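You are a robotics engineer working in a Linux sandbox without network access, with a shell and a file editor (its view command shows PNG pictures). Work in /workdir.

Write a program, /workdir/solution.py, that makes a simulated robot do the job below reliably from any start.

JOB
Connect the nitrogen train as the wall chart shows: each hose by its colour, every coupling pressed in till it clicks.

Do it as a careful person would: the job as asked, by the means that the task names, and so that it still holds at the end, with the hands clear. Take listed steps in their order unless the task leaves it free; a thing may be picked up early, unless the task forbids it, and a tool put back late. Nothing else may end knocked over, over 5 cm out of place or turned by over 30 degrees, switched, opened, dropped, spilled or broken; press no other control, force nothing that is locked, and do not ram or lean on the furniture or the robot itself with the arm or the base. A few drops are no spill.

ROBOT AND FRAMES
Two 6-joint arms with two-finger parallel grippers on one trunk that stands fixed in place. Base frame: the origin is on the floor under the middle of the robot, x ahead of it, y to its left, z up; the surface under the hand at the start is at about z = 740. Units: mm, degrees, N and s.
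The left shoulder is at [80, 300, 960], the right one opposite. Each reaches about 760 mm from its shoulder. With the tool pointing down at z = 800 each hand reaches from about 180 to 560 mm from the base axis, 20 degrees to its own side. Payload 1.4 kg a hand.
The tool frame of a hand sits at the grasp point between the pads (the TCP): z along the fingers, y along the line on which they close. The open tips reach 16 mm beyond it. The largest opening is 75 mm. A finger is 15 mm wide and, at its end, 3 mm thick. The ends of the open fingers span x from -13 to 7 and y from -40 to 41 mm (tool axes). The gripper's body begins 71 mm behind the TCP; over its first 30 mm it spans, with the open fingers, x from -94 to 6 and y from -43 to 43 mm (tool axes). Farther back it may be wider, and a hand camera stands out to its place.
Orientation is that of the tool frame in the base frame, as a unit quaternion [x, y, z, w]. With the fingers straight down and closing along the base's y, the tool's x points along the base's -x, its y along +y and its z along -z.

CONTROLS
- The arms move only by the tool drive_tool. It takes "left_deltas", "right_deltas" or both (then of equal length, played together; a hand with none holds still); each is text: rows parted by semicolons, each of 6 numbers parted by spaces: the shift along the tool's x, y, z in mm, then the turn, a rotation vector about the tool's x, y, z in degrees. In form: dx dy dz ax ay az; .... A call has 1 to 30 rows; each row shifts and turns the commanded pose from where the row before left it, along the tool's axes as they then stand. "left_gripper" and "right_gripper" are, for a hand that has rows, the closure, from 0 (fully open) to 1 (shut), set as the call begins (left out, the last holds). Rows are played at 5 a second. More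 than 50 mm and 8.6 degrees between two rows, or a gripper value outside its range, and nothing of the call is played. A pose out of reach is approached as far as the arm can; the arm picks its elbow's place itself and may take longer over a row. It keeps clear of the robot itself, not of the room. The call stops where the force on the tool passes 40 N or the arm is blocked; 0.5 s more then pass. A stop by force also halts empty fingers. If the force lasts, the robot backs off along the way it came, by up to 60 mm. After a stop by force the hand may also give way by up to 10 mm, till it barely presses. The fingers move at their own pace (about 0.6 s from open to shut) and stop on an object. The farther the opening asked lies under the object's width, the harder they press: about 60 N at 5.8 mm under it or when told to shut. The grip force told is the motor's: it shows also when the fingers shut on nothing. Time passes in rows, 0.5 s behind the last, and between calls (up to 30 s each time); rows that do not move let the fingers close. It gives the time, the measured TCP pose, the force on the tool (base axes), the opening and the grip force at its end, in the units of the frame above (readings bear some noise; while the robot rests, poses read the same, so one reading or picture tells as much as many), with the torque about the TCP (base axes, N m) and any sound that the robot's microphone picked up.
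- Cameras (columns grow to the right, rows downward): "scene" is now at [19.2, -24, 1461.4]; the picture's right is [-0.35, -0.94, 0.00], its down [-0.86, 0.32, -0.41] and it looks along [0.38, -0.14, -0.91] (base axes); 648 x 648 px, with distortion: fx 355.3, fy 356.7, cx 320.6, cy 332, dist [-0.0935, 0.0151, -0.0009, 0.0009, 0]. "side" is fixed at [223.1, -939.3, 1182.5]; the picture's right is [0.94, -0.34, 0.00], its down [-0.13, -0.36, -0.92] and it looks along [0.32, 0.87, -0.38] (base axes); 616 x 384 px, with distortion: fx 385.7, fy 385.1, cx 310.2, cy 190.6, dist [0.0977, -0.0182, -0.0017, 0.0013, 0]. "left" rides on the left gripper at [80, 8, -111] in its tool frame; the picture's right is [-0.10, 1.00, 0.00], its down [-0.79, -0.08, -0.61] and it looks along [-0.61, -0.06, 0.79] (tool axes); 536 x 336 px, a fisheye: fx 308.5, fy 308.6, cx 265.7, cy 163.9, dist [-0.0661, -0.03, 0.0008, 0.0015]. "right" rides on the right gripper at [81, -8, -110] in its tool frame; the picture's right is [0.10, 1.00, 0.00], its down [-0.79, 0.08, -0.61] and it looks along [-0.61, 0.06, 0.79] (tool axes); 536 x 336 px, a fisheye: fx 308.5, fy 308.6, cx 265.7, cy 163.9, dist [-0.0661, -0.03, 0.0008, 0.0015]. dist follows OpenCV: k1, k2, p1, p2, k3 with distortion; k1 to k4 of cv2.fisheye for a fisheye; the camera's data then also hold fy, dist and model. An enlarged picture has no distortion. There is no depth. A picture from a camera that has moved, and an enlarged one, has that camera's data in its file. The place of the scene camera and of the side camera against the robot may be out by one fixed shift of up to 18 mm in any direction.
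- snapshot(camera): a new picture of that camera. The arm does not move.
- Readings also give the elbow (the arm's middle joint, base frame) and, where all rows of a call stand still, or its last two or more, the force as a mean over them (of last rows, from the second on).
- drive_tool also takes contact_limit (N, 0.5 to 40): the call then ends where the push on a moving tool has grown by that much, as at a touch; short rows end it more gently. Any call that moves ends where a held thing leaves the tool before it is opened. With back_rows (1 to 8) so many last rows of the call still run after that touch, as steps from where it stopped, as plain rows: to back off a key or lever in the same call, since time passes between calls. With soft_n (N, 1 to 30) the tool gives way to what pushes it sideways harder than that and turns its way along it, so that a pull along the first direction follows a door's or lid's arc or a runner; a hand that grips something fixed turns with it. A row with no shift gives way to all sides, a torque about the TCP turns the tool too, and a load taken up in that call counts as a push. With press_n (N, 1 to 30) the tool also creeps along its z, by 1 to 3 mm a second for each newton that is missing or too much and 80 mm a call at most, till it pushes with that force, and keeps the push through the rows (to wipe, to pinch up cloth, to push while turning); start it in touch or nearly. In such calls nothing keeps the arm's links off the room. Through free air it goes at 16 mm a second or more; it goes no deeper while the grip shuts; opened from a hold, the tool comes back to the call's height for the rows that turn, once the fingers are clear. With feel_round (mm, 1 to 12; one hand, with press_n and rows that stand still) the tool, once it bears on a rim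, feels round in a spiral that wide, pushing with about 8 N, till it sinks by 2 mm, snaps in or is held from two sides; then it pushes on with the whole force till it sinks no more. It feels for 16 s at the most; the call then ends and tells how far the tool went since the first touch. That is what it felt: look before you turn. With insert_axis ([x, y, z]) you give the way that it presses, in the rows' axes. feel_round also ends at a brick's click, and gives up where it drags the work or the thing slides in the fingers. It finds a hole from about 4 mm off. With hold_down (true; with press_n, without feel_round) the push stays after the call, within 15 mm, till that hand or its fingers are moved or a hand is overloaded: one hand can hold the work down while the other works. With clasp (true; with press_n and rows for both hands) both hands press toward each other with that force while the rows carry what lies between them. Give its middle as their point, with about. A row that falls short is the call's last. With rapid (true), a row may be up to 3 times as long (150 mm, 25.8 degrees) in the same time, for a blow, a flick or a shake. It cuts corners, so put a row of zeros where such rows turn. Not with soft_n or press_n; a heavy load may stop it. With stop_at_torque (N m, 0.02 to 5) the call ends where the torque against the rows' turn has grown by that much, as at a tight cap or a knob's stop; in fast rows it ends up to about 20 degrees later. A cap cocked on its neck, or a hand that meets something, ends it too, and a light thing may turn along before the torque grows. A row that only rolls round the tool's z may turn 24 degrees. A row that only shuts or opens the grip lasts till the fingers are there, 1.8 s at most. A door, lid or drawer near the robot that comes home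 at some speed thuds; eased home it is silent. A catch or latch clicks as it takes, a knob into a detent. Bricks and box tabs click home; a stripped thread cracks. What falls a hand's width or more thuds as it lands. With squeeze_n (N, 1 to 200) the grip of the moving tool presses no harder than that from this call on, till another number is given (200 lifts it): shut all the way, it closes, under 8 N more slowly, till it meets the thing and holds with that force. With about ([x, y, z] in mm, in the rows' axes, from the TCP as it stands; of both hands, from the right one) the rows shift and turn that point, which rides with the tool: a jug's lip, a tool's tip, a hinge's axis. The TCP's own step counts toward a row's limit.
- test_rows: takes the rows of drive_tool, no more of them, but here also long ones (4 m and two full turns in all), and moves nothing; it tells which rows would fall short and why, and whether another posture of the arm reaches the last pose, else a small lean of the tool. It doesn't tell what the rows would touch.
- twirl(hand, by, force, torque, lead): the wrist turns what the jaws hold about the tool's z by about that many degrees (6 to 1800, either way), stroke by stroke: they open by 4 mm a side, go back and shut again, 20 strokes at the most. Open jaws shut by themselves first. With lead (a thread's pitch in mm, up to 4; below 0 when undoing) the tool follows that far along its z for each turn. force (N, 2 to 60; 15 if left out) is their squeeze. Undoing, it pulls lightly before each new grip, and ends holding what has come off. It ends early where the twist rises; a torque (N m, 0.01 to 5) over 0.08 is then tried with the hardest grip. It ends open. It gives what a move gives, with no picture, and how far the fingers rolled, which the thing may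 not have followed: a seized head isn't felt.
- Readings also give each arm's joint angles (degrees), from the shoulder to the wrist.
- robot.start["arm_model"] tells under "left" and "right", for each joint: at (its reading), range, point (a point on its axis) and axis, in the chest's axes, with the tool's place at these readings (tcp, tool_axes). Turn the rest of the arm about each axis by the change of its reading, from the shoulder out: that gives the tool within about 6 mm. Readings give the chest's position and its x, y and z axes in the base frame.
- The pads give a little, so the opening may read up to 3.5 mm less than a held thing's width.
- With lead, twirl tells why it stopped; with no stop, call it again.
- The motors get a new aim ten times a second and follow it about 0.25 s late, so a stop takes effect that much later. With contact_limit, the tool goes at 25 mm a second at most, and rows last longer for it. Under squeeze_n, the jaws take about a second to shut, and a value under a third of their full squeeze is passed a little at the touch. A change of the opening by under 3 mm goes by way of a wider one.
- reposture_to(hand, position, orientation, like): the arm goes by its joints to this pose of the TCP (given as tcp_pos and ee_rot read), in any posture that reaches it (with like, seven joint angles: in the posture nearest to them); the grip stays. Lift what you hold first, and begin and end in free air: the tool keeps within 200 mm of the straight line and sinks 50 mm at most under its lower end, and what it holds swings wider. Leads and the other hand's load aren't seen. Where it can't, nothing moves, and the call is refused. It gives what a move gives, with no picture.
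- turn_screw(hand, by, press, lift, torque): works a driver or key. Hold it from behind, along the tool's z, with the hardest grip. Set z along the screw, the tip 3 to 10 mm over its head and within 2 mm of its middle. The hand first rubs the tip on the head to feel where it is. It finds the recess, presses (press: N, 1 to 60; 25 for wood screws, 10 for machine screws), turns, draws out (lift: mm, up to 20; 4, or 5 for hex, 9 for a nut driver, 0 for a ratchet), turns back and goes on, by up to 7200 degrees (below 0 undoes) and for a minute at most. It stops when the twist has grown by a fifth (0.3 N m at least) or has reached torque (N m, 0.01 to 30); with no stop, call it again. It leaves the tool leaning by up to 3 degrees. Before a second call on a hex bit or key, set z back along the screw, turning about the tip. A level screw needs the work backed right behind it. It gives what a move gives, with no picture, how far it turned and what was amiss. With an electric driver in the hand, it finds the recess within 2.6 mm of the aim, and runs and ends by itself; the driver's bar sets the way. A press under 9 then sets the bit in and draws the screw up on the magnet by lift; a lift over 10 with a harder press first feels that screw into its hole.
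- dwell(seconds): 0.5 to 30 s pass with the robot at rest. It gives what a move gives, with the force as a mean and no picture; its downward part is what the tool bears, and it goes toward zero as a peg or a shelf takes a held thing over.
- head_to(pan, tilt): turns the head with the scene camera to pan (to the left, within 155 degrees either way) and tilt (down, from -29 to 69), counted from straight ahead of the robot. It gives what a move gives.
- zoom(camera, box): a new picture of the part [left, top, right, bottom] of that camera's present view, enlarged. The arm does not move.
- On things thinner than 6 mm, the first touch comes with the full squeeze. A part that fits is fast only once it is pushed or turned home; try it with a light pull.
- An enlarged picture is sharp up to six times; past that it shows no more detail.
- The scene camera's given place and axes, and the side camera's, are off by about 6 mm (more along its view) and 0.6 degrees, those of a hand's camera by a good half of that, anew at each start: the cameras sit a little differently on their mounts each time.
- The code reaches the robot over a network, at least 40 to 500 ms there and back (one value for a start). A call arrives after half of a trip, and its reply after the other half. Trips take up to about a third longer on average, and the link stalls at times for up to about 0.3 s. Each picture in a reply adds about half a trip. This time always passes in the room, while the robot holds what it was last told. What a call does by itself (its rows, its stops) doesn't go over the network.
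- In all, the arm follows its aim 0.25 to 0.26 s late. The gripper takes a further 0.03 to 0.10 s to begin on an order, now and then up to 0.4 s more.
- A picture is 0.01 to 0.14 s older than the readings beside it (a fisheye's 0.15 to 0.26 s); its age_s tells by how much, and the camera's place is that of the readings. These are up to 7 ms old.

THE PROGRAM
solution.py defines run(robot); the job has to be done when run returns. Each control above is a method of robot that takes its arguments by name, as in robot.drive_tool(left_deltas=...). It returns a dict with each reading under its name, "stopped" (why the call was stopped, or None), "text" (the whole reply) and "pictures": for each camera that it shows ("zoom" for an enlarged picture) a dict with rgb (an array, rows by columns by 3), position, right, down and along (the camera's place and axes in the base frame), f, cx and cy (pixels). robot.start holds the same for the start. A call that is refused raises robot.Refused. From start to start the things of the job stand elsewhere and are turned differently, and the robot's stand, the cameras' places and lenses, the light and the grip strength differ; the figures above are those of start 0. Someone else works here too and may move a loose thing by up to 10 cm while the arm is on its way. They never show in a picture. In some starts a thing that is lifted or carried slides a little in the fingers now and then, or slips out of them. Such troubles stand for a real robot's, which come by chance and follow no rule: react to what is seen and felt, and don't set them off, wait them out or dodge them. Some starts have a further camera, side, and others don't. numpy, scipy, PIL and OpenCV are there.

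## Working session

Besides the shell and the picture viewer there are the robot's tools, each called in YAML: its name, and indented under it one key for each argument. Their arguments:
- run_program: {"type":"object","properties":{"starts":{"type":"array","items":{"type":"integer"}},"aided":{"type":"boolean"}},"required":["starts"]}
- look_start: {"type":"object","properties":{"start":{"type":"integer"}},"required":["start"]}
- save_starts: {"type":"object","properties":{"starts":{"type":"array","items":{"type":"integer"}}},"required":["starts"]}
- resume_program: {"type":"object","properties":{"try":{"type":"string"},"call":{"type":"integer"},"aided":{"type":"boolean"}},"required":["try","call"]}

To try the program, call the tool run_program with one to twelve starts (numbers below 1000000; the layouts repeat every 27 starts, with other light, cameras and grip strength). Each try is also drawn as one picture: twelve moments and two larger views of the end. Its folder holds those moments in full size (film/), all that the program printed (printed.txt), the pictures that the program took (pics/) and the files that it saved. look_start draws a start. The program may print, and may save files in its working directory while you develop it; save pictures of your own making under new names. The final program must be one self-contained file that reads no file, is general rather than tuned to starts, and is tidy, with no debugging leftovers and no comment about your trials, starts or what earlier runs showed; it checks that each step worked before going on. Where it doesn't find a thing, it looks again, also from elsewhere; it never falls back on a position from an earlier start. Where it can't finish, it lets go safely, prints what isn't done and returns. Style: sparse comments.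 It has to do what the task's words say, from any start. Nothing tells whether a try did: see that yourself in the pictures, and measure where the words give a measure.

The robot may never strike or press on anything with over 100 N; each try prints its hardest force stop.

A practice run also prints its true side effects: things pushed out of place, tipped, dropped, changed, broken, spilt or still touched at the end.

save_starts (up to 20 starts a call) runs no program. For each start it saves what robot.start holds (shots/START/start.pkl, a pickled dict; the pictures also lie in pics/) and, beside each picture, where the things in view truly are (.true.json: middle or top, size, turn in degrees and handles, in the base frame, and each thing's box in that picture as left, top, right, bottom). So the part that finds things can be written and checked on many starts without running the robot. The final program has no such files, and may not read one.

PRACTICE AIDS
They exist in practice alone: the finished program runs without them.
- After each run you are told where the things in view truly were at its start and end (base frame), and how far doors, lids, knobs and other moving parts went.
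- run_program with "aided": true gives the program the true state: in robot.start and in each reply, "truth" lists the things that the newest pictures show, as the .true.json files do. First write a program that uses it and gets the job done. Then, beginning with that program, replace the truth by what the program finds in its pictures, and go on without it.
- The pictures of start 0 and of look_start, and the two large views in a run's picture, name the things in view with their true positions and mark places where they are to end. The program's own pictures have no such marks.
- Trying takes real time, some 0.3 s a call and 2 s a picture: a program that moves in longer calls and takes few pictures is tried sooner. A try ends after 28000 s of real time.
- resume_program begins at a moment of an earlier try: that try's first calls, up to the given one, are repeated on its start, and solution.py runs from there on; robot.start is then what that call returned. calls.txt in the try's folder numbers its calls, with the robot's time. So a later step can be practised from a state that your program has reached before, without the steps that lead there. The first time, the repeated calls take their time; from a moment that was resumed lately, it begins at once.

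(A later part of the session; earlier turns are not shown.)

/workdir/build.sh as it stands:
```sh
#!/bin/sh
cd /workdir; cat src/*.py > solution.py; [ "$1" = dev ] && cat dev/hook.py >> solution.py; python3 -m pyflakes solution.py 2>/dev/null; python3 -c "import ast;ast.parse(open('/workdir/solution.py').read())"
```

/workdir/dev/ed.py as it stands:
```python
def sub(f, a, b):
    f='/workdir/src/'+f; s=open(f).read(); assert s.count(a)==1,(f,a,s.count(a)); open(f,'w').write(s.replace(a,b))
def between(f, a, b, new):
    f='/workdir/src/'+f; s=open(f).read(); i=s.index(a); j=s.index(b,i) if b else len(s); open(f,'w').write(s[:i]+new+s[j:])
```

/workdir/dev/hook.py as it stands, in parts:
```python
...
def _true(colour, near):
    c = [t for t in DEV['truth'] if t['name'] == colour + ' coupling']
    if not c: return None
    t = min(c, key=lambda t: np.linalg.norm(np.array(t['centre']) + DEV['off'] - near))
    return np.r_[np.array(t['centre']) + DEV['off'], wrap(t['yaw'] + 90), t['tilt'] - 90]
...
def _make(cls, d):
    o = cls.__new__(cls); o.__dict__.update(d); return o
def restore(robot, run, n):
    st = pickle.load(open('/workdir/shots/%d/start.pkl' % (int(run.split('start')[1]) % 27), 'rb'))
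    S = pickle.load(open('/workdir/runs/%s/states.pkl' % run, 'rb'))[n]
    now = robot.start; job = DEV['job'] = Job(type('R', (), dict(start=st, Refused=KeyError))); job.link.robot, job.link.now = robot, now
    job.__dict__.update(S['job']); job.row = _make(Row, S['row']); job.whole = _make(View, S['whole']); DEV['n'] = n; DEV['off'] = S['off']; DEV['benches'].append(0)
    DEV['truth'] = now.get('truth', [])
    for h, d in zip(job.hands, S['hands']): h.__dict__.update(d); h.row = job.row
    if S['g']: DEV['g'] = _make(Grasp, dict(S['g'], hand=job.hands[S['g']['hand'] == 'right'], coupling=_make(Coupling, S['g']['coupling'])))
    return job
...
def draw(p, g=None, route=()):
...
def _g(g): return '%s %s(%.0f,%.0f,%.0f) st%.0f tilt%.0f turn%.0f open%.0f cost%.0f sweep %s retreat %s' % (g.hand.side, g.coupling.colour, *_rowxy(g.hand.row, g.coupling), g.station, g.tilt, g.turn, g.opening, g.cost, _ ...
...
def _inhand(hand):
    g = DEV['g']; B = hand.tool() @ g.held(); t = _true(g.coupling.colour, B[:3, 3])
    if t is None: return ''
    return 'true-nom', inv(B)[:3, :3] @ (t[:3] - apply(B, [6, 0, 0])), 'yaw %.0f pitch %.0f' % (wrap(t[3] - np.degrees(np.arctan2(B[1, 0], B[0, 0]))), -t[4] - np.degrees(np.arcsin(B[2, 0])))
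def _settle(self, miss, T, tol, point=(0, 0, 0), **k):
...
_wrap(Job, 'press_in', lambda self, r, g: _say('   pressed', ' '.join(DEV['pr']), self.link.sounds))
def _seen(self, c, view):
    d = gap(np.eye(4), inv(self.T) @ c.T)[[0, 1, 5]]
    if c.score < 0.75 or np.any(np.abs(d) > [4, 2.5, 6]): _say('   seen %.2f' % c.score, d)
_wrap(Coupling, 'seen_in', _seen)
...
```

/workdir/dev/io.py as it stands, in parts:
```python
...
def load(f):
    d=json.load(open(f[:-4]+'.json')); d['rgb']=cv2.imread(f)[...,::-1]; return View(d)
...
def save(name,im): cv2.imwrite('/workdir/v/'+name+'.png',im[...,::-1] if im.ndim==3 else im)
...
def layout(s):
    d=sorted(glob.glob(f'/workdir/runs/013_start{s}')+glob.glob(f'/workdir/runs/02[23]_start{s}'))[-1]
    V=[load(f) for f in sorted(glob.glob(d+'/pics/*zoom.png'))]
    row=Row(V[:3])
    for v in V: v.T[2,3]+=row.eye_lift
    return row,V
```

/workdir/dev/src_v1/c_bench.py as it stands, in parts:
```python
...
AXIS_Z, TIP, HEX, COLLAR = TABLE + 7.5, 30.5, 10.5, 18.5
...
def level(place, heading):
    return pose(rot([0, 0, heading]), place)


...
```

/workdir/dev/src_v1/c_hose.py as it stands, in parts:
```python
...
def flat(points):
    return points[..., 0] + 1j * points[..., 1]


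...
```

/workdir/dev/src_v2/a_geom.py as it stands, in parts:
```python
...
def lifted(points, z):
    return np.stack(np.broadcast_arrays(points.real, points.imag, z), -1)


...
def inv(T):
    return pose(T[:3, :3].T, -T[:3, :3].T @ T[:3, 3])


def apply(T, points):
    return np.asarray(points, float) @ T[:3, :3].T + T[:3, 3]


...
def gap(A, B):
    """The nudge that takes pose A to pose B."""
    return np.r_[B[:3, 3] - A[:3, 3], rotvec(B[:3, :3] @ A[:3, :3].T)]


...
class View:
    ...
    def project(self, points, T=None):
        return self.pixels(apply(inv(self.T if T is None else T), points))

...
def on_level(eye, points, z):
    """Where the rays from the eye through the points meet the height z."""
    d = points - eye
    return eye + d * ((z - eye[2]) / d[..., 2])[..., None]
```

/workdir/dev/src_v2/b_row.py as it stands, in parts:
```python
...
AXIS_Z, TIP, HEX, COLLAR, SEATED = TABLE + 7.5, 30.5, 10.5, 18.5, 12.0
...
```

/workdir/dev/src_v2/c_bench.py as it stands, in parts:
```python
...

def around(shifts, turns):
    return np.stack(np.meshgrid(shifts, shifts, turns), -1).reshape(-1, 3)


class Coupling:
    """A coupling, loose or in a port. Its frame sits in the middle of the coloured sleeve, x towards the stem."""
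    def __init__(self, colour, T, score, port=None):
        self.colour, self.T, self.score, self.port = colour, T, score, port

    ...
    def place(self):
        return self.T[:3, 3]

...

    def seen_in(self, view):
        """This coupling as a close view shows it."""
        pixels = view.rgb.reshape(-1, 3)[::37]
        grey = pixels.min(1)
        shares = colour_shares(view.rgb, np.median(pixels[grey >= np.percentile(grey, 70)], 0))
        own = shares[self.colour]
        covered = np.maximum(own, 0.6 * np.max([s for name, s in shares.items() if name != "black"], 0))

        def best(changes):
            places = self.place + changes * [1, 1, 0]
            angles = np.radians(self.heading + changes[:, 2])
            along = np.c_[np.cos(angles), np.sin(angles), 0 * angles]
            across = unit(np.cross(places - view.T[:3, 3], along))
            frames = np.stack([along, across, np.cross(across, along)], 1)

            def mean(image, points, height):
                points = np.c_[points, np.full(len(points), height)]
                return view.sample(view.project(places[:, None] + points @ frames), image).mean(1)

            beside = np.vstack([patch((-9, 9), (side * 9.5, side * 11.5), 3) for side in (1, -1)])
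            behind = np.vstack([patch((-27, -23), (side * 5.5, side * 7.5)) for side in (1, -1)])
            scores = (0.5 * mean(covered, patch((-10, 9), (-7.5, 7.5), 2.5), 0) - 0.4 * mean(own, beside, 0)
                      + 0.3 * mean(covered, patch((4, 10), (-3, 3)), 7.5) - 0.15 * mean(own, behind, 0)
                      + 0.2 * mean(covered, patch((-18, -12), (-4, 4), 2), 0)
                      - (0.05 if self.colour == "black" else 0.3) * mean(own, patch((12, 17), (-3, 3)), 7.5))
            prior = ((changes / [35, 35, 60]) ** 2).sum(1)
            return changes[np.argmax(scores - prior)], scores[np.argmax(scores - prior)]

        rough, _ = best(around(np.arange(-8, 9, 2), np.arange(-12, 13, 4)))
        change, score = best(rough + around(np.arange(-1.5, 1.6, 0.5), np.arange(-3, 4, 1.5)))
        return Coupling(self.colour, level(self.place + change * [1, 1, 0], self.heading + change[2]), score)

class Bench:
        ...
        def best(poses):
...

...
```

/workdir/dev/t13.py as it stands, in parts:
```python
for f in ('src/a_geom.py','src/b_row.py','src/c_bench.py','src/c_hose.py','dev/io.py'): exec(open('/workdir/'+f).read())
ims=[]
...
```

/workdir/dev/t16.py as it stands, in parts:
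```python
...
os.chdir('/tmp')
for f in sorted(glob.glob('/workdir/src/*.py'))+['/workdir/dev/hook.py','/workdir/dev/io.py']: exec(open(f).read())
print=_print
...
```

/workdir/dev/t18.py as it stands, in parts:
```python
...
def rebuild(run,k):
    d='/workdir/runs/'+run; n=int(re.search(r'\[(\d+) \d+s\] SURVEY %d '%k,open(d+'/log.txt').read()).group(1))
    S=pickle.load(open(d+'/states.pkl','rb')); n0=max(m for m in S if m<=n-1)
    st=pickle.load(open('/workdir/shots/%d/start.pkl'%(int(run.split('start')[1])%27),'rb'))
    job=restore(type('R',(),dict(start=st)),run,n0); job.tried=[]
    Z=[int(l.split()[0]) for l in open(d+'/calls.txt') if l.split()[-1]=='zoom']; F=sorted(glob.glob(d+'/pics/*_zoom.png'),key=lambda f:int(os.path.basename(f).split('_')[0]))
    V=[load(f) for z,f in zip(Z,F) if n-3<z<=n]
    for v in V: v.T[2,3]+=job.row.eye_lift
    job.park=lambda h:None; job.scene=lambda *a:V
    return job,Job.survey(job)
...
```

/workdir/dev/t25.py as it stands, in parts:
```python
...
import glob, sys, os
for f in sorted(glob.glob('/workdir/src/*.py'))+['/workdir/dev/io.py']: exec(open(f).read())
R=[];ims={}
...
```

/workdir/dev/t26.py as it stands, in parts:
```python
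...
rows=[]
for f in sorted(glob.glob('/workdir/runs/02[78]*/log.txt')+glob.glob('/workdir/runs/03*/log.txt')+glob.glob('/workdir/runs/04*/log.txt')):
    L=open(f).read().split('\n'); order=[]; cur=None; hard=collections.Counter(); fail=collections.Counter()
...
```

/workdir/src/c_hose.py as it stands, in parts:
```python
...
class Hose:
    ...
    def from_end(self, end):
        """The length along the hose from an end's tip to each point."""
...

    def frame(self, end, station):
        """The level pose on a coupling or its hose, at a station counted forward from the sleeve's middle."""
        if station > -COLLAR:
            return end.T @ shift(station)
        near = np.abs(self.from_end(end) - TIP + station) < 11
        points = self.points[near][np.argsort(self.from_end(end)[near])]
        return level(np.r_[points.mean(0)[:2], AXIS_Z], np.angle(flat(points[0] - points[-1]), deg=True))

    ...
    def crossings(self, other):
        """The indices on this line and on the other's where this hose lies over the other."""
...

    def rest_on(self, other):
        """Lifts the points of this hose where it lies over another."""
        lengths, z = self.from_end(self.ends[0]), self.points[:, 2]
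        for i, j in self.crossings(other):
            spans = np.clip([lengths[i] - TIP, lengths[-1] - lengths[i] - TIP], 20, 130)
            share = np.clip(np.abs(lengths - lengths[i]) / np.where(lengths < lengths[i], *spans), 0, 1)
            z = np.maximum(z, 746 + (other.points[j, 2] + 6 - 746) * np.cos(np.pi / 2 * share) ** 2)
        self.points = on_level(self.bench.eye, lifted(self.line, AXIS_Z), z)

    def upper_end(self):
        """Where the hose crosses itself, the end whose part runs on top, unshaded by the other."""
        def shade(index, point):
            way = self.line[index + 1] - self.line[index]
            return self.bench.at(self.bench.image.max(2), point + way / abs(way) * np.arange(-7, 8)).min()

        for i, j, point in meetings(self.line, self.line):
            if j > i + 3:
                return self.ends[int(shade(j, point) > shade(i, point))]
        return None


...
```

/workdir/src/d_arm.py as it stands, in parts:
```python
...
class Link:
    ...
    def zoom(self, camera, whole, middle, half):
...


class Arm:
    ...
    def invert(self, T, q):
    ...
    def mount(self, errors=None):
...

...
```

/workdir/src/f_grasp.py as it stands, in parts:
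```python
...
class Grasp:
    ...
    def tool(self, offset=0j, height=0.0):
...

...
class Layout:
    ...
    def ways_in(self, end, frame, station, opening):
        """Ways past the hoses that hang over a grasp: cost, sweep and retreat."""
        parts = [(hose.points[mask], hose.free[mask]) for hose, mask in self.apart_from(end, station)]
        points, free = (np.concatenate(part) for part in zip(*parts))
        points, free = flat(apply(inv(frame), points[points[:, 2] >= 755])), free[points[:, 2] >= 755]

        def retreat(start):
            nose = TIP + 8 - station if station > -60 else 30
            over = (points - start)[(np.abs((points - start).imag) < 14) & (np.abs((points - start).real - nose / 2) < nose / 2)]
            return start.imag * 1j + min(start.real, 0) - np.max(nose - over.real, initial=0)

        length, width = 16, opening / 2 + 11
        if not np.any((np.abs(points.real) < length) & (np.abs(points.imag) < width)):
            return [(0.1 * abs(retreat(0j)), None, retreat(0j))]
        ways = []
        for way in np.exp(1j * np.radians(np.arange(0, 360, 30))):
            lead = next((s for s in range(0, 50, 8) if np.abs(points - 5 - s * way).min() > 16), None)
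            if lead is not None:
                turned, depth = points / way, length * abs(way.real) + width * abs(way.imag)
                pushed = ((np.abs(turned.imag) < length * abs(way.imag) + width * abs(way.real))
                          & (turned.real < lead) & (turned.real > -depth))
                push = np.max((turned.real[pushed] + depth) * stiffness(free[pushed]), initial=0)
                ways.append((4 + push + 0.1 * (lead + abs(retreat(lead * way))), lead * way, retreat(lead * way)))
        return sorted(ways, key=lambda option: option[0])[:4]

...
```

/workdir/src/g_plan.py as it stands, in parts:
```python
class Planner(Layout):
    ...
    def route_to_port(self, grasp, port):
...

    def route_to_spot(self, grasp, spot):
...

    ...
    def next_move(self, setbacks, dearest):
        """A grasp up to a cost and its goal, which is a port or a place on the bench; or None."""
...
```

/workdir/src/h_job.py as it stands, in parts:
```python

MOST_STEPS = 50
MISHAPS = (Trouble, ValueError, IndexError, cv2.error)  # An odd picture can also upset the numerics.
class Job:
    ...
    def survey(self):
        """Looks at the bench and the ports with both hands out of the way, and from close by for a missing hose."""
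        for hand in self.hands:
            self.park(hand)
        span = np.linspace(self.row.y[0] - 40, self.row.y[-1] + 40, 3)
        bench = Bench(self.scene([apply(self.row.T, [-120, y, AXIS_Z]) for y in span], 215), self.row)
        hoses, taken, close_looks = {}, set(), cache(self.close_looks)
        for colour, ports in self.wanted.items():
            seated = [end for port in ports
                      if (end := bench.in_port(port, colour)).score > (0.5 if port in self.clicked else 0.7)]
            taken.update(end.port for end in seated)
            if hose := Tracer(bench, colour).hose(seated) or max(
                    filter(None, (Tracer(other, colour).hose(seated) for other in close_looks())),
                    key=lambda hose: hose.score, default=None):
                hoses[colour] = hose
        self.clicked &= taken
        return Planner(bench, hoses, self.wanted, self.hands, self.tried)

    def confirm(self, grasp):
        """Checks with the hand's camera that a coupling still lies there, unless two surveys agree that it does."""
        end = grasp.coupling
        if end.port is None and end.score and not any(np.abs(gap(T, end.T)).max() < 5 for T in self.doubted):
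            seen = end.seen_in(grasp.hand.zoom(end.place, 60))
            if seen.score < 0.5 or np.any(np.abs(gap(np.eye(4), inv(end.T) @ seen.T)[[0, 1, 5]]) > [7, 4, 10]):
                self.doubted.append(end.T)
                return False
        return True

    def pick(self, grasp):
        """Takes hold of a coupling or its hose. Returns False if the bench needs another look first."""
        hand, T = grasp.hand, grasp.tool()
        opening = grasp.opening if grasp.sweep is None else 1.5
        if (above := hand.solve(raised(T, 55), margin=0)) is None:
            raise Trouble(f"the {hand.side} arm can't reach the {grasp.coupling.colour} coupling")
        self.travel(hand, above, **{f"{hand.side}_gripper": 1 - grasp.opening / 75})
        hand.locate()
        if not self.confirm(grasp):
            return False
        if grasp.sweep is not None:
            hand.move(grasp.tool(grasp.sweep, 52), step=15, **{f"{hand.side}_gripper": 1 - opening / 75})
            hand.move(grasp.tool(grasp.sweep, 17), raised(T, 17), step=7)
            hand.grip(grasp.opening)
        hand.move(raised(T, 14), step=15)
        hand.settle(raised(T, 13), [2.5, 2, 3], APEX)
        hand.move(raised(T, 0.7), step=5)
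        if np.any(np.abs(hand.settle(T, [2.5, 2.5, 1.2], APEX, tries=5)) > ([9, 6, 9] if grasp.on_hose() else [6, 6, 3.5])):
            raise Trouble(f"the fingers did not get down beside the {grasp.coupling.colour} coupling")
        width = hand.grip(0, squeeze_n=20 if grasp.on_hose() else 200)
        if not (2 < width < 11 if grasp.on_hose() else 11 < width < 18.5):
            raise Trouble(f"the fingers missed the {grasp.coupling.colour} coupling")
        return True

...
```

```bash
cd /workdir; cat dev/io.py; cat > dev/t28.py <<'E'
# dataset of confirm pictures -> dev/confirm.pkl
import glob, sys, os, re
os.chdir('/tmp')
for f in sorted(glob.glob('/workdir/src/*.py'))+['/workdir/dev/hook.py','/workdir/dev/io.py']: exec(open(f).read())
print=_print
out=[]
for d in sorted(glob.glob('/workdir/runs/03[067]_*')):
    run=os.path.basename(d); S=pickle.load(open(d+'/states.pkl','rb'))
    st=pickle.load(open('/workdir/shots/%d/start.pkl'%(int(run.split('start')[1])%27),'rb'))
    C=[l.split() for l in open(d+'/calls.txt')]; C={int(l[0]):l[-1] for l in C if l[0].isdigit()}
    Z=[n for n,c in C.items() if c=='zoom']; F=sorted(glob.glob(d+'/pics/*_zoom.png'),key=lambda f:int(os.path.basename(f).split('_')[0]))
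    assert len(Z)==len(F),(run,len(Z),len(F))
    log=open(d+'/log.txt').read()
    import json
    st0=json.load(open(d+'/pics/000_right.json'))
    eye=None
    for n,f in zip(Z,F):
        v=load(f)
        if v.T[2,3]>1300: eye=v.T[:3,3].copy(); continue
        s=S[n-1]
        if not s['g']: continue
        hd=s['hands'][s['g']['hand']=='right']; h=_make(Hand,hd)
        q,_=h.invert(v.T@inv(h.given_mount),h.aim); v.T=h.tool(q)@h.mount()
        g=re.search(r'\[(\d+) \d+s\]    grip (.*)',log[log.find('\n[%d '%max(int(m) for m in re.findall(r'\[(\d+) \d+s\] (?:PLUG|LAY)',log) if int(m)<n)):])
        out.append(dict(run=run,n=n,f=f,T=v.T,eye=eye+[0,0,s['row']['eye_lift']],c=s['g']['coupling'],grip=g and int(g.group(1))<n+22 and g.group(2)))
pickle.dump(out,open('/workdir/dev/confirm.pkl','wb')); print(len(out))
E
python3 dev/t28.py
```

```text
import json, glob, pickle, os, time
np.set_printoptions(precision=2,suppress=True,linewidth=200)
def load(f):
    d=json.load(open(f[:-4]+'.json')); d['rgb']=cv2.imread(f)[...,::-1]; return View(d)
def truth(s):
    t={}
    for cn in ('scene','left','right','side'):
        f=f'/workdir/shots/{s%27}/pics/000_{cn}.true.json'
        if os.path.exists(f):
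            for x in json.load(open(f))['things']:
                if 'coupling' in x['name']: t[(x['name'].split()[0],)+tuple(x['centre'])]=x['yaw']+90
    return [(k[0],np.array(k[1:]),v) for k,v in t.items()]
def save(name,im): cv2.imwrite('/workdir/v/'+name+'.png',im[...,::-1] if im.ndim==3 else im)
SEEN=(0,1,2,3,4,5,6,7,8,10,11,12,13,14,16,17,18,19,20,21,22,23,25,26)
def layout(s):
    d=sorted(glob.glob(f'/workdir/runs/013_start{s}')+glob.glob(f'/workdir/runs/02[23]_start{s}'))[-1]
    V=[load(f) for f in sorted(glob.glob(d+'/pics/*zoom.png'))]
    row=Row(V[:3])
    for v in V: v.T[2,3]+=row.eye_lift
    return row,V
490
```

```bash
cd /workdir; cp -r src dev/src_v3; cat > /tmp/e.py <<'E'
exec(open('/workdir/dev/ed.py').read())
sub('c_bench.py','''def around(shifts, turns):
    return np.stack(np.meshgrid(shifts, shifts, turns), -1).reshape(-1, 3)''','''def around(shifts, *others):
    return np.stack(np.meshgrid(shifts, shifts, *others), -1).reshape(-1, 2 + len(others))''')
sub('c_bench.py','''    def seen_in(self, view):
        """This coupling as a close view shows it."""''','''    def seen_in(self, view, eye):
        """This coupling as a close view shows it. Resting on a hose, it lies higher on its line of sight from the eye."""''')
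sub('c_bench.py','''            places = self.place + changes * [1, 1, 0]
''','''            places = on_level(eye, self.place, AXIS_Z + changes[:, 3]) + changes[:, :3] * [1, 1, 0]
''')
sub('c_bench.py','''            prior = ((changes / [35, 35, 60]) ** 2).sum(1)
            return changes[np.argmax(scores - prior)], scores[np.argmax(scores - prior)]

        rough, _ = best(around(np.arange(-8, 9, 2), np.arange(-12, 13, 4)))
        change, score = best(rough + around(np.arange(-1.5, 1.6, 0.5), np.arange(-3, 4, 1.5)))
        return Coupling(self.colour, level(self.place + change * [1, 1, 0], self.heading + change[2]), score)''','''            i = np.argmax(scores - ((changes / [35, 35, 60, 200]) ** 2).sum(1) - 0.03 * (changes[:, 3] > 0))
            return changes[i], Coupling(self.colour, level(places[i], self.heading + changes[i, 2]), scores[i])

        rough, _ = best(around(np.arange(-8, 9, 2), np.arange(-12, 13, 4), (0, 10, 16, 22, 28)))
        return best(rough + around(np.arange(-1.5, 1.6, 0.5), np.arange(-3, 4, 1.5), [0]))[1]''')
E
python3 /tmp/e.py; cat > dev/t29.py <<'E'
import glob, sys, os, re
os.chdir('/tmp')
for f in sorted(glob.glob('/workdir/src/*.py'))+['/workdir/dev/io.py']: exec(open(f).read())
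D=pickle.load(open('/workdir/dev/confirm.pkl','rb')); ims=[]; t=time.time()
for d in D:
    v=load(d['f']); v.T=d['T']; c=Coupling(**d['c']); s=c.seen_in(v,d['eye'])
    rise=s.place[2]-AXIS_Z; base=level(on_level(d['eye'],c.place,s.place[2]),c.heading)
    g=gap(np.eye(4),inv(base)@s.T)[[0,1,5]]
    if rise>0 or s.score<0.7:
        print(len(ims),d['run'],d['n'],c.colour,'rise %.0f score %.2f'%(rise,s.score),g,'|',d['grip'] and d['grip'].split('true-nom')[-1])
        im=v.rgb.copy()
        for T,col in ((c.T,(255,0,0)),(s.T,(255,255,255))):
            cv2.polylines(im,[np.int32(v.project(apply(T,[[-10,-8,0],[10,-8,0],[30,0,0],[10,8,0],[-10,8,0]])))],True,col,1,cv2.LINE_AA)
        im=cv2.resize(im,(220,220),interpolation=cv2.INTER_AREA); cv2.putText(im,'%d r%.0f'%(len(ims),rise),(3,18),0,0.6,(255,255,0),2); ims.append(im)
print((time.time()-t)/len(D))
ims+=[ims[0]*0]*(-len(ims)%8); save('s',np.vstack([np.hstack(ims[i:i+8]) for i in range(0,len(ims),8)]))
E
python3 dev/t29.py
```

```text
0 030_start59 248 yellow rise 0 score 0.70 [-0.71  0.01  0.  ] |  [-1.8  3.2 -2.9] yaw -1 pitch -2
1 030_start59 511 green rise 0 score 0.68 [ 1.75  1.09 -3.  ] |  [-2.2 -9.5 -1.4] yaw -26 pitch 1
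2 030_start65 400 green rise 0 score 0.64 [-1.27 -2.37  3.  ] |  [ 1.6  7.2 -0. ] yaw 3 pitch 1
3 030_start70 331 green rise 0 score 0.69 [-3.16 -0.09 -1.5 ] |  [-0.5  0.5 -2.5] yaw 2 pitch -3
4 030_start70 355 green rise 0 score 0.69 [-2.79  0.44  0.  ] |  [-3.7  0.1 -0.3] yaw 1 pitch -0
5 036_start106 335 green rise 28 score 0.87 [ 8.31 -0.4   5.5 ] |  [-22.3  33.2  47.9] yaw 21 pitch -51
6 036_start106 406 green rise 0 score 0.61 [-2.78  0.54 -1.5 ] |  [ 0.4  0.3 -2.2] yaw 1 pitch -1
7 036_start161 421 green rise 0 score 0.59 [ 1.49 -0.53 10.5 ] |  [ 8.  23.3  0.4] yaw 20 pitch -1
8 036_start161 448 green rise 0 score 0.53 [3.42 6.35 0.  ] | False
9 036_start181 50 black rise 10 score 0.86 [-4.  -1.5  3. ] |  [-2.7 -0.2  4.7] yaw -3 pitch -3
10 037_start221 523 green rise 22 score 0.93 [-1.24 -0.84 -5.  ] |  [-11.6  13.8   5.7] yaw -4 pitch 1
11 037_start221 553 green rise 22 score 0.86 [3.   1.87 1.5 ] |  [-1.8 17.6  9.9] yaw 11 pitch 6
12 037_start221 605 green rise 22 score 0.90 [ 0.96  1.25 -1.5 ] |  [-7.  12.3  3.8] yaw -6 pitch 0
13 037_start221 652 green rise 16 score 0.93 [-2.25 -1.1   0.  ] |  [ 0.8 18.8 -3.6] yaw 3 pitch 4
14 037_start229 320 green rise 22 score 0.99 [ 4.9  -0.51  0.  ] |  [-7.4  1.5  0.4] yaw -3 pitch 14
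15 037_start229 386 yellow rise 10 score 0.89 [-3.12 -2.96  2.5 ] |  [-6.8  3.3  1.6] yaw -1 pitch -7
16 037_start233 409 green rise 22 score 1.00 [0.65 0.91 0.  ] |  [-11.2   1.9   3.3] yaw -4 pitch -3
17 037_start233 453 green rise 22 score 0.98 [-3.21  1.71 -1.  ] |  [4.4 1.5 8.1] yaw 1 pitch 2
18 037_start233 578 green rise 16 score 0.99 [ 2.44 -1.81  0.  ] |  [-8.4  1.8 11.5] yaw 3 pitch -2
19 037_start233 713 green rise 16 score 0.98 [ 2.21  0.37 -3.  ] |  [-8.2  1.6  9.9] yaw 1 pitch 2
20 037_start233 746 green rise 10 score 0.99 [ 3.71  3.5  -2.5 ] |  [-7.5  1.2  5.8] yaw -4 pitch 7
21 037_start233 787 green rise 10 score 0.97 [-1.63  1.27  1.5 ] |  [-6.4  1.5  8.8] yaw 1 pitch 7
22 037_start236 285 yellow rise 10 score 0.73 [-2.84  6.42 13.5 ] |  [ 9.8 -3.8 -1.1] yaw 2 pitch -3
23 037_start260 422 green rise 22 score 1.00 [ 0.58 -0.41  1.5 ] |  [ 1.3  2.3 24.3] yaw -0 pitch -16
24 037_start260 554 green rise 28 score 1.00 [1.58 0.1  2.5 ] |  [-14.4 -26.   15.9] yaw -16 pitch -8
25 037_start260 582 green rise 16 score 0.99 [ 1.79  0.2  -1.5 ] |  [-10.5   1.3  10.2] yaw -2 pitch -3
26 037_start260 620 green rise 16 score 1.00 [1.09 0.26 0.  ] |  [-21.3   0.9   5.2] yaw -2 pitch -2
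27 037_start260 662 green rise 16 score 1.00 [-1.04  0.41  0.  ] |  [ 7.3  0.1 18.5] yaw -0 pitch -8
28 037_start260 796 green rise 16 score 0.99 [5.38 0.59 0.  ] |  [-5.6  1.1  9.1] yaw 1 pitch 2
29 037_start260 919 green rise 10 score 1.00 [4.25 2.68 1.5 ] |  [-4.3  1.1  4.3] yaw -5 pitch 10
30 037_start261 426 yellow rise 0 score 0.69 [-1.79  1.03  4.  ] |  [ 0.2  1.4 -0.4] yaw -0 pitch -1
31 037_start263 425 green rise 0 score 0.63 [-4.58  1.14 -4.  ] |  [-1.3 -0.1 -1.4] yaw -2 pitch -1
32 037_start269 385 green rise 0 score 0.63 [-1.1   0.22 -5.5 ] |  [2.3 2.6 0.6] yaw 4 pitch -0
0.05948113957229926
```

View /workdir/v/s.png

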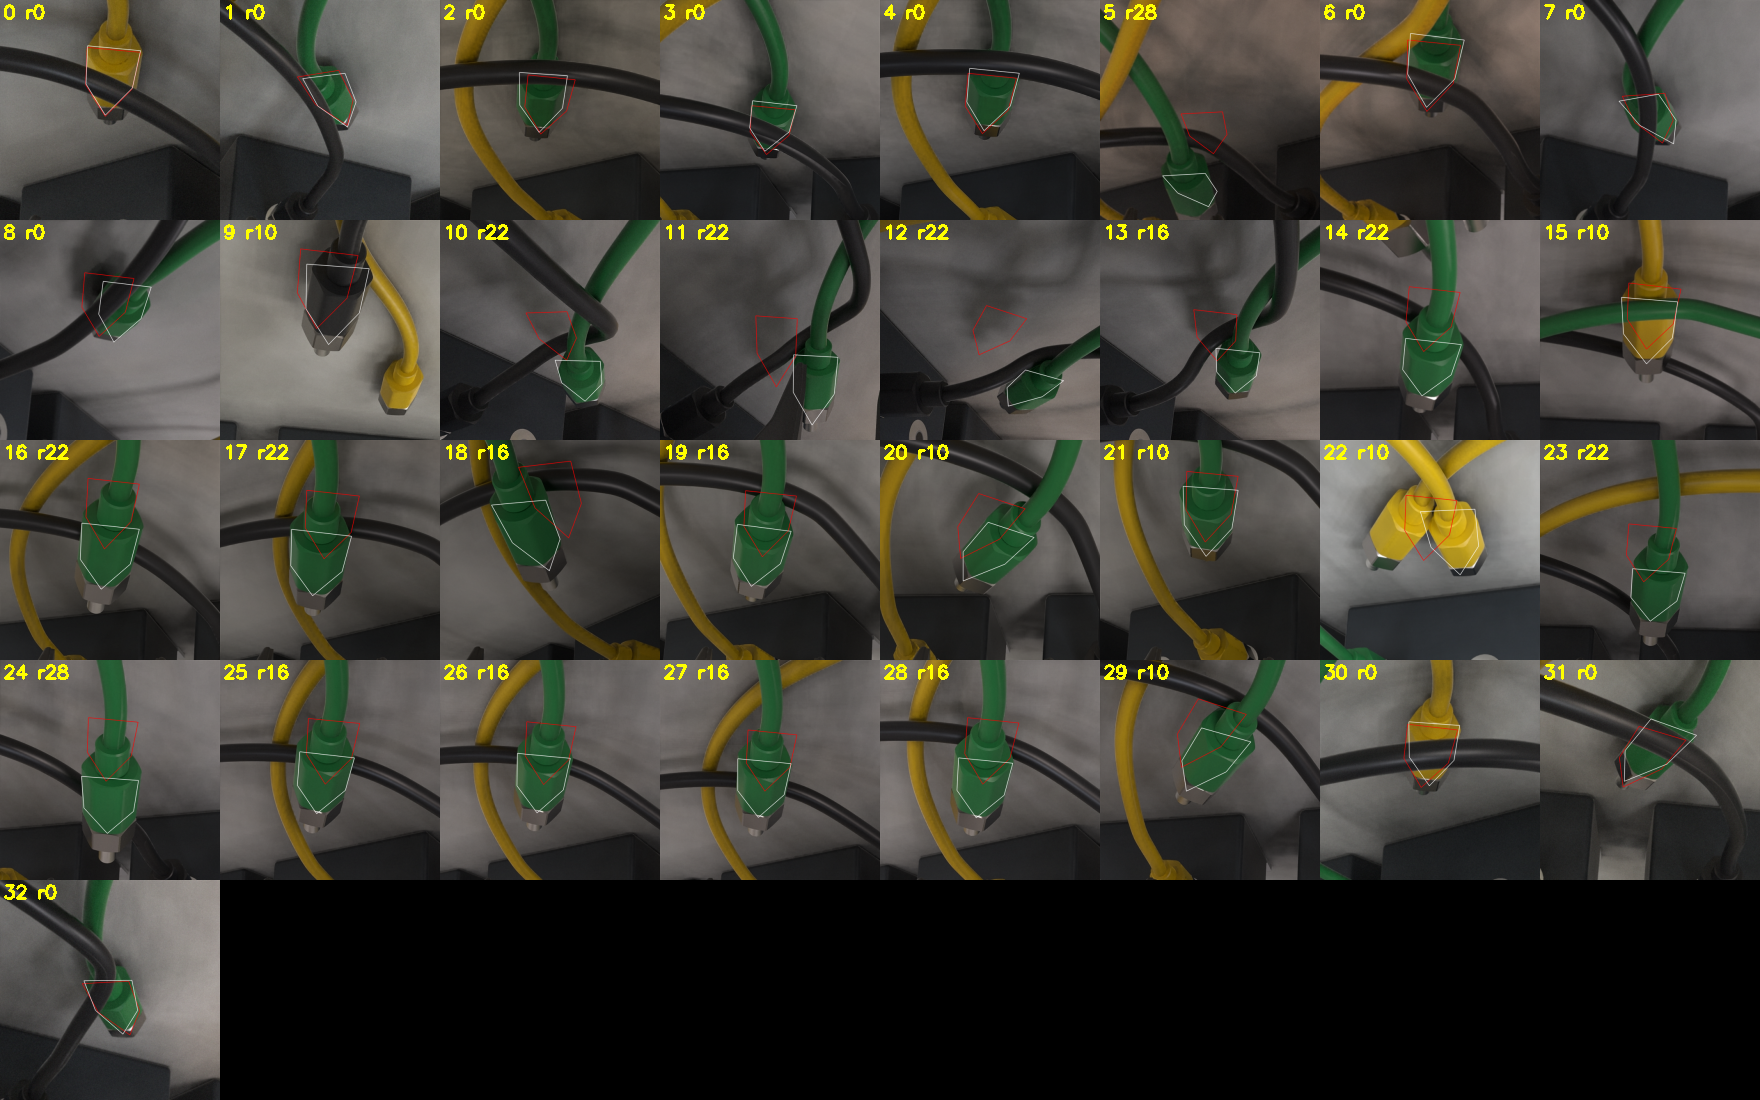

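```bash
cd /workdir; cat dev/xlib.py; ls dev/x*.py; cat dev/x9.py dev/x8.py | head -50; grep -n "AXIS_Z *=\|AXIS_Z,.*=" src/*.py
```

```text
def pic(job, tag, y, half=200):
    v = job.scene([apply(job.row.T, [-100, y, AXIS_Z])], half)[0]
    DEV['k'] = DEV.get('k', 0) + 1
    im = mosaic([v], grid(apply(job.row.T, [20, y + 210, 770]), -job.row.left, -job.row.inward, 420, 280))[0].copy()
    cv2.putText(im, tag, (4, 272), 0, 0.55, (255, 255, 0), 1); cv2.imwrite('x%02d.png' % DEV['k'], im[..., ::-1])
def show(hand, tag): _say(tag, 'load', hand.load, 'F', hand.reading('force'), *_inhand(hand))
dev/x1.py
dev/x10.py
dev/x2.py
dev/x3.py
dev/x4.py
dev/x5.py
dev/x6.py
dev/x9.py
dev/xlib.py
def run(robot):
    job = DEV['job'] = Job(robot); h = job.hands[1]
    for k in job.hands: job.park(k)
    def ok(T):
        path = [h.solve(raised(T, z), margin=0) for z in (120, 50, 0)]
        if any(q is None for q in path): return None
        t = job.link("test_rows", right_deltas=h.rows(path, h.aim))["text"]
        return "fall short" not in t
    def scan(f, lo, hi):
        if not ok(f(hi)): return None
        while abs(hi - lo) > 2.6:
            m = (lo + hi) / 2
            if ok(f(m)): hi = m
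            else: lo = m
        return hi
    for tilt, yaw, y, z in ((44,0,-150,0),(44,30,-150,0),(44,-30,-150,0),(44,60,-150,0),(44,-60,-150,0),(44,0,-150,15),(44,0,-150,30),(44,0,-150,60),(30,0,-150,0),(15,0,-150,0),(0,0,-150,0),(44,0,-400,0),(44,0,0,0),(44,0,100,0),(44,0,180,0),(44,-40,100,0),(44,40,100,0),(44,40,180,0),(0,0,100,0)):
        f = lambda x: level([x, y, AXIS_Z + z], yaw) @ holding(tilt)
        x = scan(f, 150, 450)
        if x is None: print(tilt, yaw, y, z, None); continue
        P = apply(f(x), outline(30)); q = h.solve(f(x), margin=0)
        print(tilt, yaw, y, z, 'x %.0f' % x, 'why', ok(f(x - 3)), 'cam', (f(x) @ h.mount())[:3, 3], 'minx', [round(P[P[:, 2] < k, 0].min(initial=999)) for k in (770, 785, 800, 830)], 'q', q)
src/b_row.py:5:AXIS_Z, TIP, HEX, COLLAR, SEATED = TABLE + 7.5, 30.5, 10.5, 18.5, 12.0
```

```bash
cd /workdir; cat > /tmp/e.py <<'E'
exec(open('/workdir/dev/ed.py').read())
sub('c_hose.py','''        return level(np.r_[points.mean(0)[:2], AXIS_Z], np.angle(flat(points[0] - points[-1]), deg=True))''',
'''        place = np.r_[points.mean(0)[:2], end.place[2] if station > -60 else AXIS_Z]
        return level(place, np.angle(flat(points[0] - points[-1]), deg=True))''')
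between('c_hose.py','    def rest_on(self, other):','    def upper_end(self):','''    def hump(self, top, shares):
        """Lifts the points to a height where their share is 0, and less and less up to a share of 1."""
        z = 746 + (top - 746) * np.cos(np.pi / 2 * np.clip(shares, 0, 1)) ** 2
        self.points = on_level(self.bench.eye, lifted(self.line, AXIS_Z), np.maximum(self.points[:, 2], z))

    def rest_on(self, other):
        """Lifts this hose where it lies over another."""
        lengths = self.from_end(self.ends[0])
        for i, j in self.crossings(other):
            spans = np.clip([lengths[i] - TIP, lengths[-1] - lengths[i] - TIP], 20, 130)
            self.hump(other.points[j, 2] + 6, np.abs(lengths - lengths[i]) / np.where(lengths < lengths[i], *spans))

    def correct(self, end, T):
        """Puts a loose end where a close look has found it."""
        end.T = T
        self.hump(T[2, 3], self.from_end(end) / 130 - 0.5)

''')
sub('f_grasp.py','''        points, free = flat(apply(inv(frame), points[points[:, 2] >= 755])), free[points[:, 2] >= 755]
''','''        hanging = points[:, 2] >= frame[2, 3] + 7.5
        points, free = flat(apply(inv(frame), points[hanging])), free[hanging]
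''')
sub('c_bench.py','''self.colour, self.T, self.score, self.port = colour, T, score, port''','''self.colour, self.T, self.score, self.port, self.checked = colour, T, score, port, False''')
sub('h_job.py','''                hoses[colour] = hose
        self.clicked &= taken
''','''                hoses[colour] = hose
        for hose, (T, seen) in product(hoses.values(), self.doubted):
            for end in hose.loose:
                if not end.checked and end.colour == seen.colour and np.abs(gap(T, end.T)).max() < 5:
                    end.checked = True
                    hose.correct(end, seen.T if seen.score > 0.8 else end.T)
        self.clicked &= taken
''')
between('h_job.py','    def confirm(self, grasp):','    def pick(self, grasp):','''    def confirm(self, grasp):
        """Checks with the hand's camera that a coupling lies as surveyed. If not, the next survey takes up the finding."""
        end = grasp.coupling
        if end.port is None and end.score and not end.checked:
            seen = end.seen_in(grasp.hand.zoom(end.place, 70), self.whole.T[:3, 3])
            if seen.score < 0.5 or np.any(np.abs(gap(np.eye(4), inv(end.T) @ seen.T)[[0, 1, 2, 5]]) > [7, 4, 5, 10]):
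                self.doubted.append((end.T, seen))
                return False
        self.doubted.clear()
        return True

''')
sub('h_job.py','MOST_STEPS = 50','MOST_STEPS = 80')
E
python3 /tmp/e.py; grep -n "self.whole" src/h_job.py; sed -n 1,88p src/b_row.py | grep -n "eye_lift"; sed -i 's/def _seen(self, c, view):/def _seen(self, c, view, eye):/; s/\[\[0, 1, 5\]\]$/[[0, 1, 2, 5]]/; s/np.abs(d) > \[4, 2.5, 6\]/np.abs(d) > [4, 2.5, 4, 6]/' dev/hook.py; grep -n -A3 "def _seen" dev/hook.py; sed -n '/^def _rowxy/p' dev/hook.py
```

```text
11:        self.row, self.whole, self.wanted = None, None, {}
42:            pixels = half * self.whole.f[0] / apply(inv(self.whole.T), point)[2]
43:            views.append(self.link.zoom("scene", self.whole, self.whole.project(point), pixels))
51:            self.whole, self.row = self.link.snapshot("scene"), None
119:            seen = end.seen_in(grasp.hand.zoom(end.place, 70), self.whole.T[:3, 3])
47:        self.eye_lift = (fit.x[3] - 1) * (eye[2] - PORT_Z)
105:def _seen(self, c, view, eye):
106-    d = gap(np.eye(4), inv(self.T) @ c.T)[[0, 1, 2, 5]]
107-    if c.score < 0.75 or np.any(np.abs(d) > [4, 2.5, 4, 6]): _say('   seen %.2f' % c.score, d)
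108-_wrap(Coupling, 'seen_in', _seen)
def _rowxy(row, c): x, y, _ = apply(inv(row.T), c.place); return -x, y, wrap(c.heading - row.yaw)
```

```bash
cd /workdir; ./build.sh dev; python3 dev/t18.py 037_start233 14 16 037_start221 15 13
```

```text
[405 0s] SURVEY 2 gre(99,-463,-28) 1:12.0 3:12.0 4:12.5 7:12.5 5:11.0 0:11.5 2:12.0 6:11.5 9:12.5 
037_start233 14 right green(99,-463,-28) st1 tilt44 turn0 open32 cost15 sweep (4,-7) retreat (0,-7) 8 6 {'gre': 23} [0, 35, 70] t0.0
[574 0s] SURVEY 4 gre(93,-476,-44) 1:12.0 3:12.0 4:12.5 7:12.5 5:11.5 0:11.5 2:12.0 6:11.5 9:12.0 
037_start233 16 right green(93,-476,-44) st-3 tilt44 turn0 open32 cost2 sweep (0,-0) retreat (-10,0) 8 6 {'gre': 19} [0, 35, 70] t0.0
[519 0s] SURVEY 6 gre(52,-409,56) 1:12.0 3:11.5 4:11.5 7:12.0 8:12.0 0:11.5 2:11.0 6:11.5 9:12.0 
037_start221 15 right green(52,-409,56) st-26 tilt44 turn0 open22 cost28 sweep (0,16) retreat (0,16) SPOT 4 {'gre': 13} [0, 35, 70] t0.2
[466 0s] SURVEY 8 gre(67,-442,46|0.70) 1:12.0 3:11.0 4:11.5 7:12.0 8:12.0 0:11.5 2:11.0 6:11.5 9:12.0 
037_start221 13 right green(67,-442,46) st-6 tilt44 turn0 open32 cost24 sweep (-24,0) retreat (-47,0) 5 6 {'gre': 29} [0, 35, 70] t0.0
```

```bash
cd /workdir; cat > dev/t30.py <<'E'
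import sys; A=sys.argv; sys.argv=A[:1]
exec(open('/workdir/dev/t18.py').read())
D=pickle.load(open('/workdir/dev/confirm.pkl','rb')); ims=[]
for run,n in (('037_start221',523),('037_start221',553),('037_start221',652),('037_start233',409),('037_start233',578),('037_start260',422),('037_start260',554),('036_start106',335),('037_start229',320)):
    d=next(d for d in D if d['run']==run and d['n']==n); v=load(d['f']); v.T=d['T']; c=Coupling(**d['c']); s=c.seen_in(v,d['eye'])
    k=max(int(b) for a,b in re.findall(r'\[(\d+) \d+s\] SURVEY (\d+)',open('/workdir/runs/%s/log.txt'%run).read()) if int(a)<n)
    job,p=rebuild(run,k); job.doubted=[(c.T,s)]; p=Job.survey(job); m=p.next_move(Counter(),150); g,goal=m; route=p.route_to_spot(g,goal) if np.ndim(goal) else p.route_to_port(g,goal)
    print(run,k,_g(g),'z',g.frame[2,3],'SPOT' if np.ndim(goal) else goal,[round(T[2,3]) for T in route])
    im=draw(p,g,route); ims.append(cv2.resize(im[:,110:-110],None,fx=.7,fy=.7,interpolation=cv2.INTER_AREA))
save('s',np.vstack([np.hstack(ims[i:i+3]) for i in range(0,len(ims),3)]))
E
python3 dev/t30.py | grep -v "SURVEY\|seen"
```

```text
Traceback (most recent call last):
  File "/workdir/dev/t30.py", line 5, in <module>
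    d=next(d for d in D if d['run']==run and d['n']==n); v=load(d['f']); v.T=d['T']; c=Coupling(**d['c']); s=c.seen_in(v,d['eye'])
                                                                                                             ~~~~~~~~~^^^^^^^^^^^^
  File "<string>", line 21, in g
  File "<string>", line 107, in _seen
  File "<string>", line 15, in _say
AttributeError: 'NoneType' object has no attribute 'link'
```

```bash
cd /workdir; sed -i 's/^D=pickle/_say=lambda *a:None\nD=pickle/' dev/t30.py; python3 dev/t30.py
```

```text
037_start221 15 right green(66,-406,51) st-3 tilt44 turn0 open32 cost1 sweep (-0,0) retreat (0,0) z 769.5 5 [774, 809, 809, 776]Traceback (most recent call last):
  File "/workdir/dev/t30.py", line 8, in <module>
    job,p=rebuild(run,k); job.doubted=[(c.T,s)]; p=Job.survey(job); m=p.next_move(Counter(),150); g,goal=m; route=p.route_to_spot(g,goal) if np.ndim(goal) else p.route_to_port(g,goal)
          ~~~~~~~^^^^^^^
  File "<string>", line 15, in rebuild
  File "<string>", line 20, in g
  File "<string>", line 107, in survey
ValueError: too many values to unpack (expected 2)
```

```bash
cd /workdir; sed -i 's/job.tried=\[\]/job.tried=[]; job.doubted=[]/' dev/t18.py; python3 dev/t30.py
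```

```text
037_start221 15 right green(66,-406,51) st-3 tilt44 turn0 open32 cost1 sweep (-0,0) retreat (0,0) z 769.5 5 [774, 809, 809, 776]
037_start221 17 right green(62,-412,52) st-3 tilt44 turn0 open32 cost1 sweep (-0,0) retreat (0,0) z 769.5 5 [774, 809, 809, 776]
037_start221 23 right green(71,-417,64) st1 tilt44 turn0 open32 cost2 sweep (-0,0) retreat (0,0) z 763.5 5 [768, 809, 809, 776]
037_start233 14 right green(110,-458,-28) st-6 tilt44 turn0 open32 cost-2 sweep None retreat (0,0) z 769.5 8 [773, 809, 809, 809, 809, 776]
037_start233 16 right green(101,-476,-44) st1 tilt44 turn0 open32 cost4 sweep (0,-0) retreat (-16,0) z 763.5 8 [768, 809, 809, 809, 809, 776]
037_start260 14 right green(108,-439,-9) st-3 tilt44 turn0 open32 cost-1 sweep None retreat (-20,0) z 769.5 8 [774, 809, 809, 809, 809, 776]
037_start260 16 right green(91,-437,-20) st-3 tilt44 turn0 open32 cost-3 sweep None retreat (0,0) z 775.5 8 [779, 809, 809, 809, 809, 776]
036_start106 12 right green(57,-460,-24) st-3 tilt44 turn0 open32 cost-4 sweep None retreat (0,0) z 775.5 8 [780, 809, 809, 809, 809, 776]
037_start229 11 right green(83,-452,-18) st1 tilt44 turn0 open32 cost2 sweep (0,0) retreat (0,0) z 769.5 8 [773, 809, 809, 809, 809, 776]
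```

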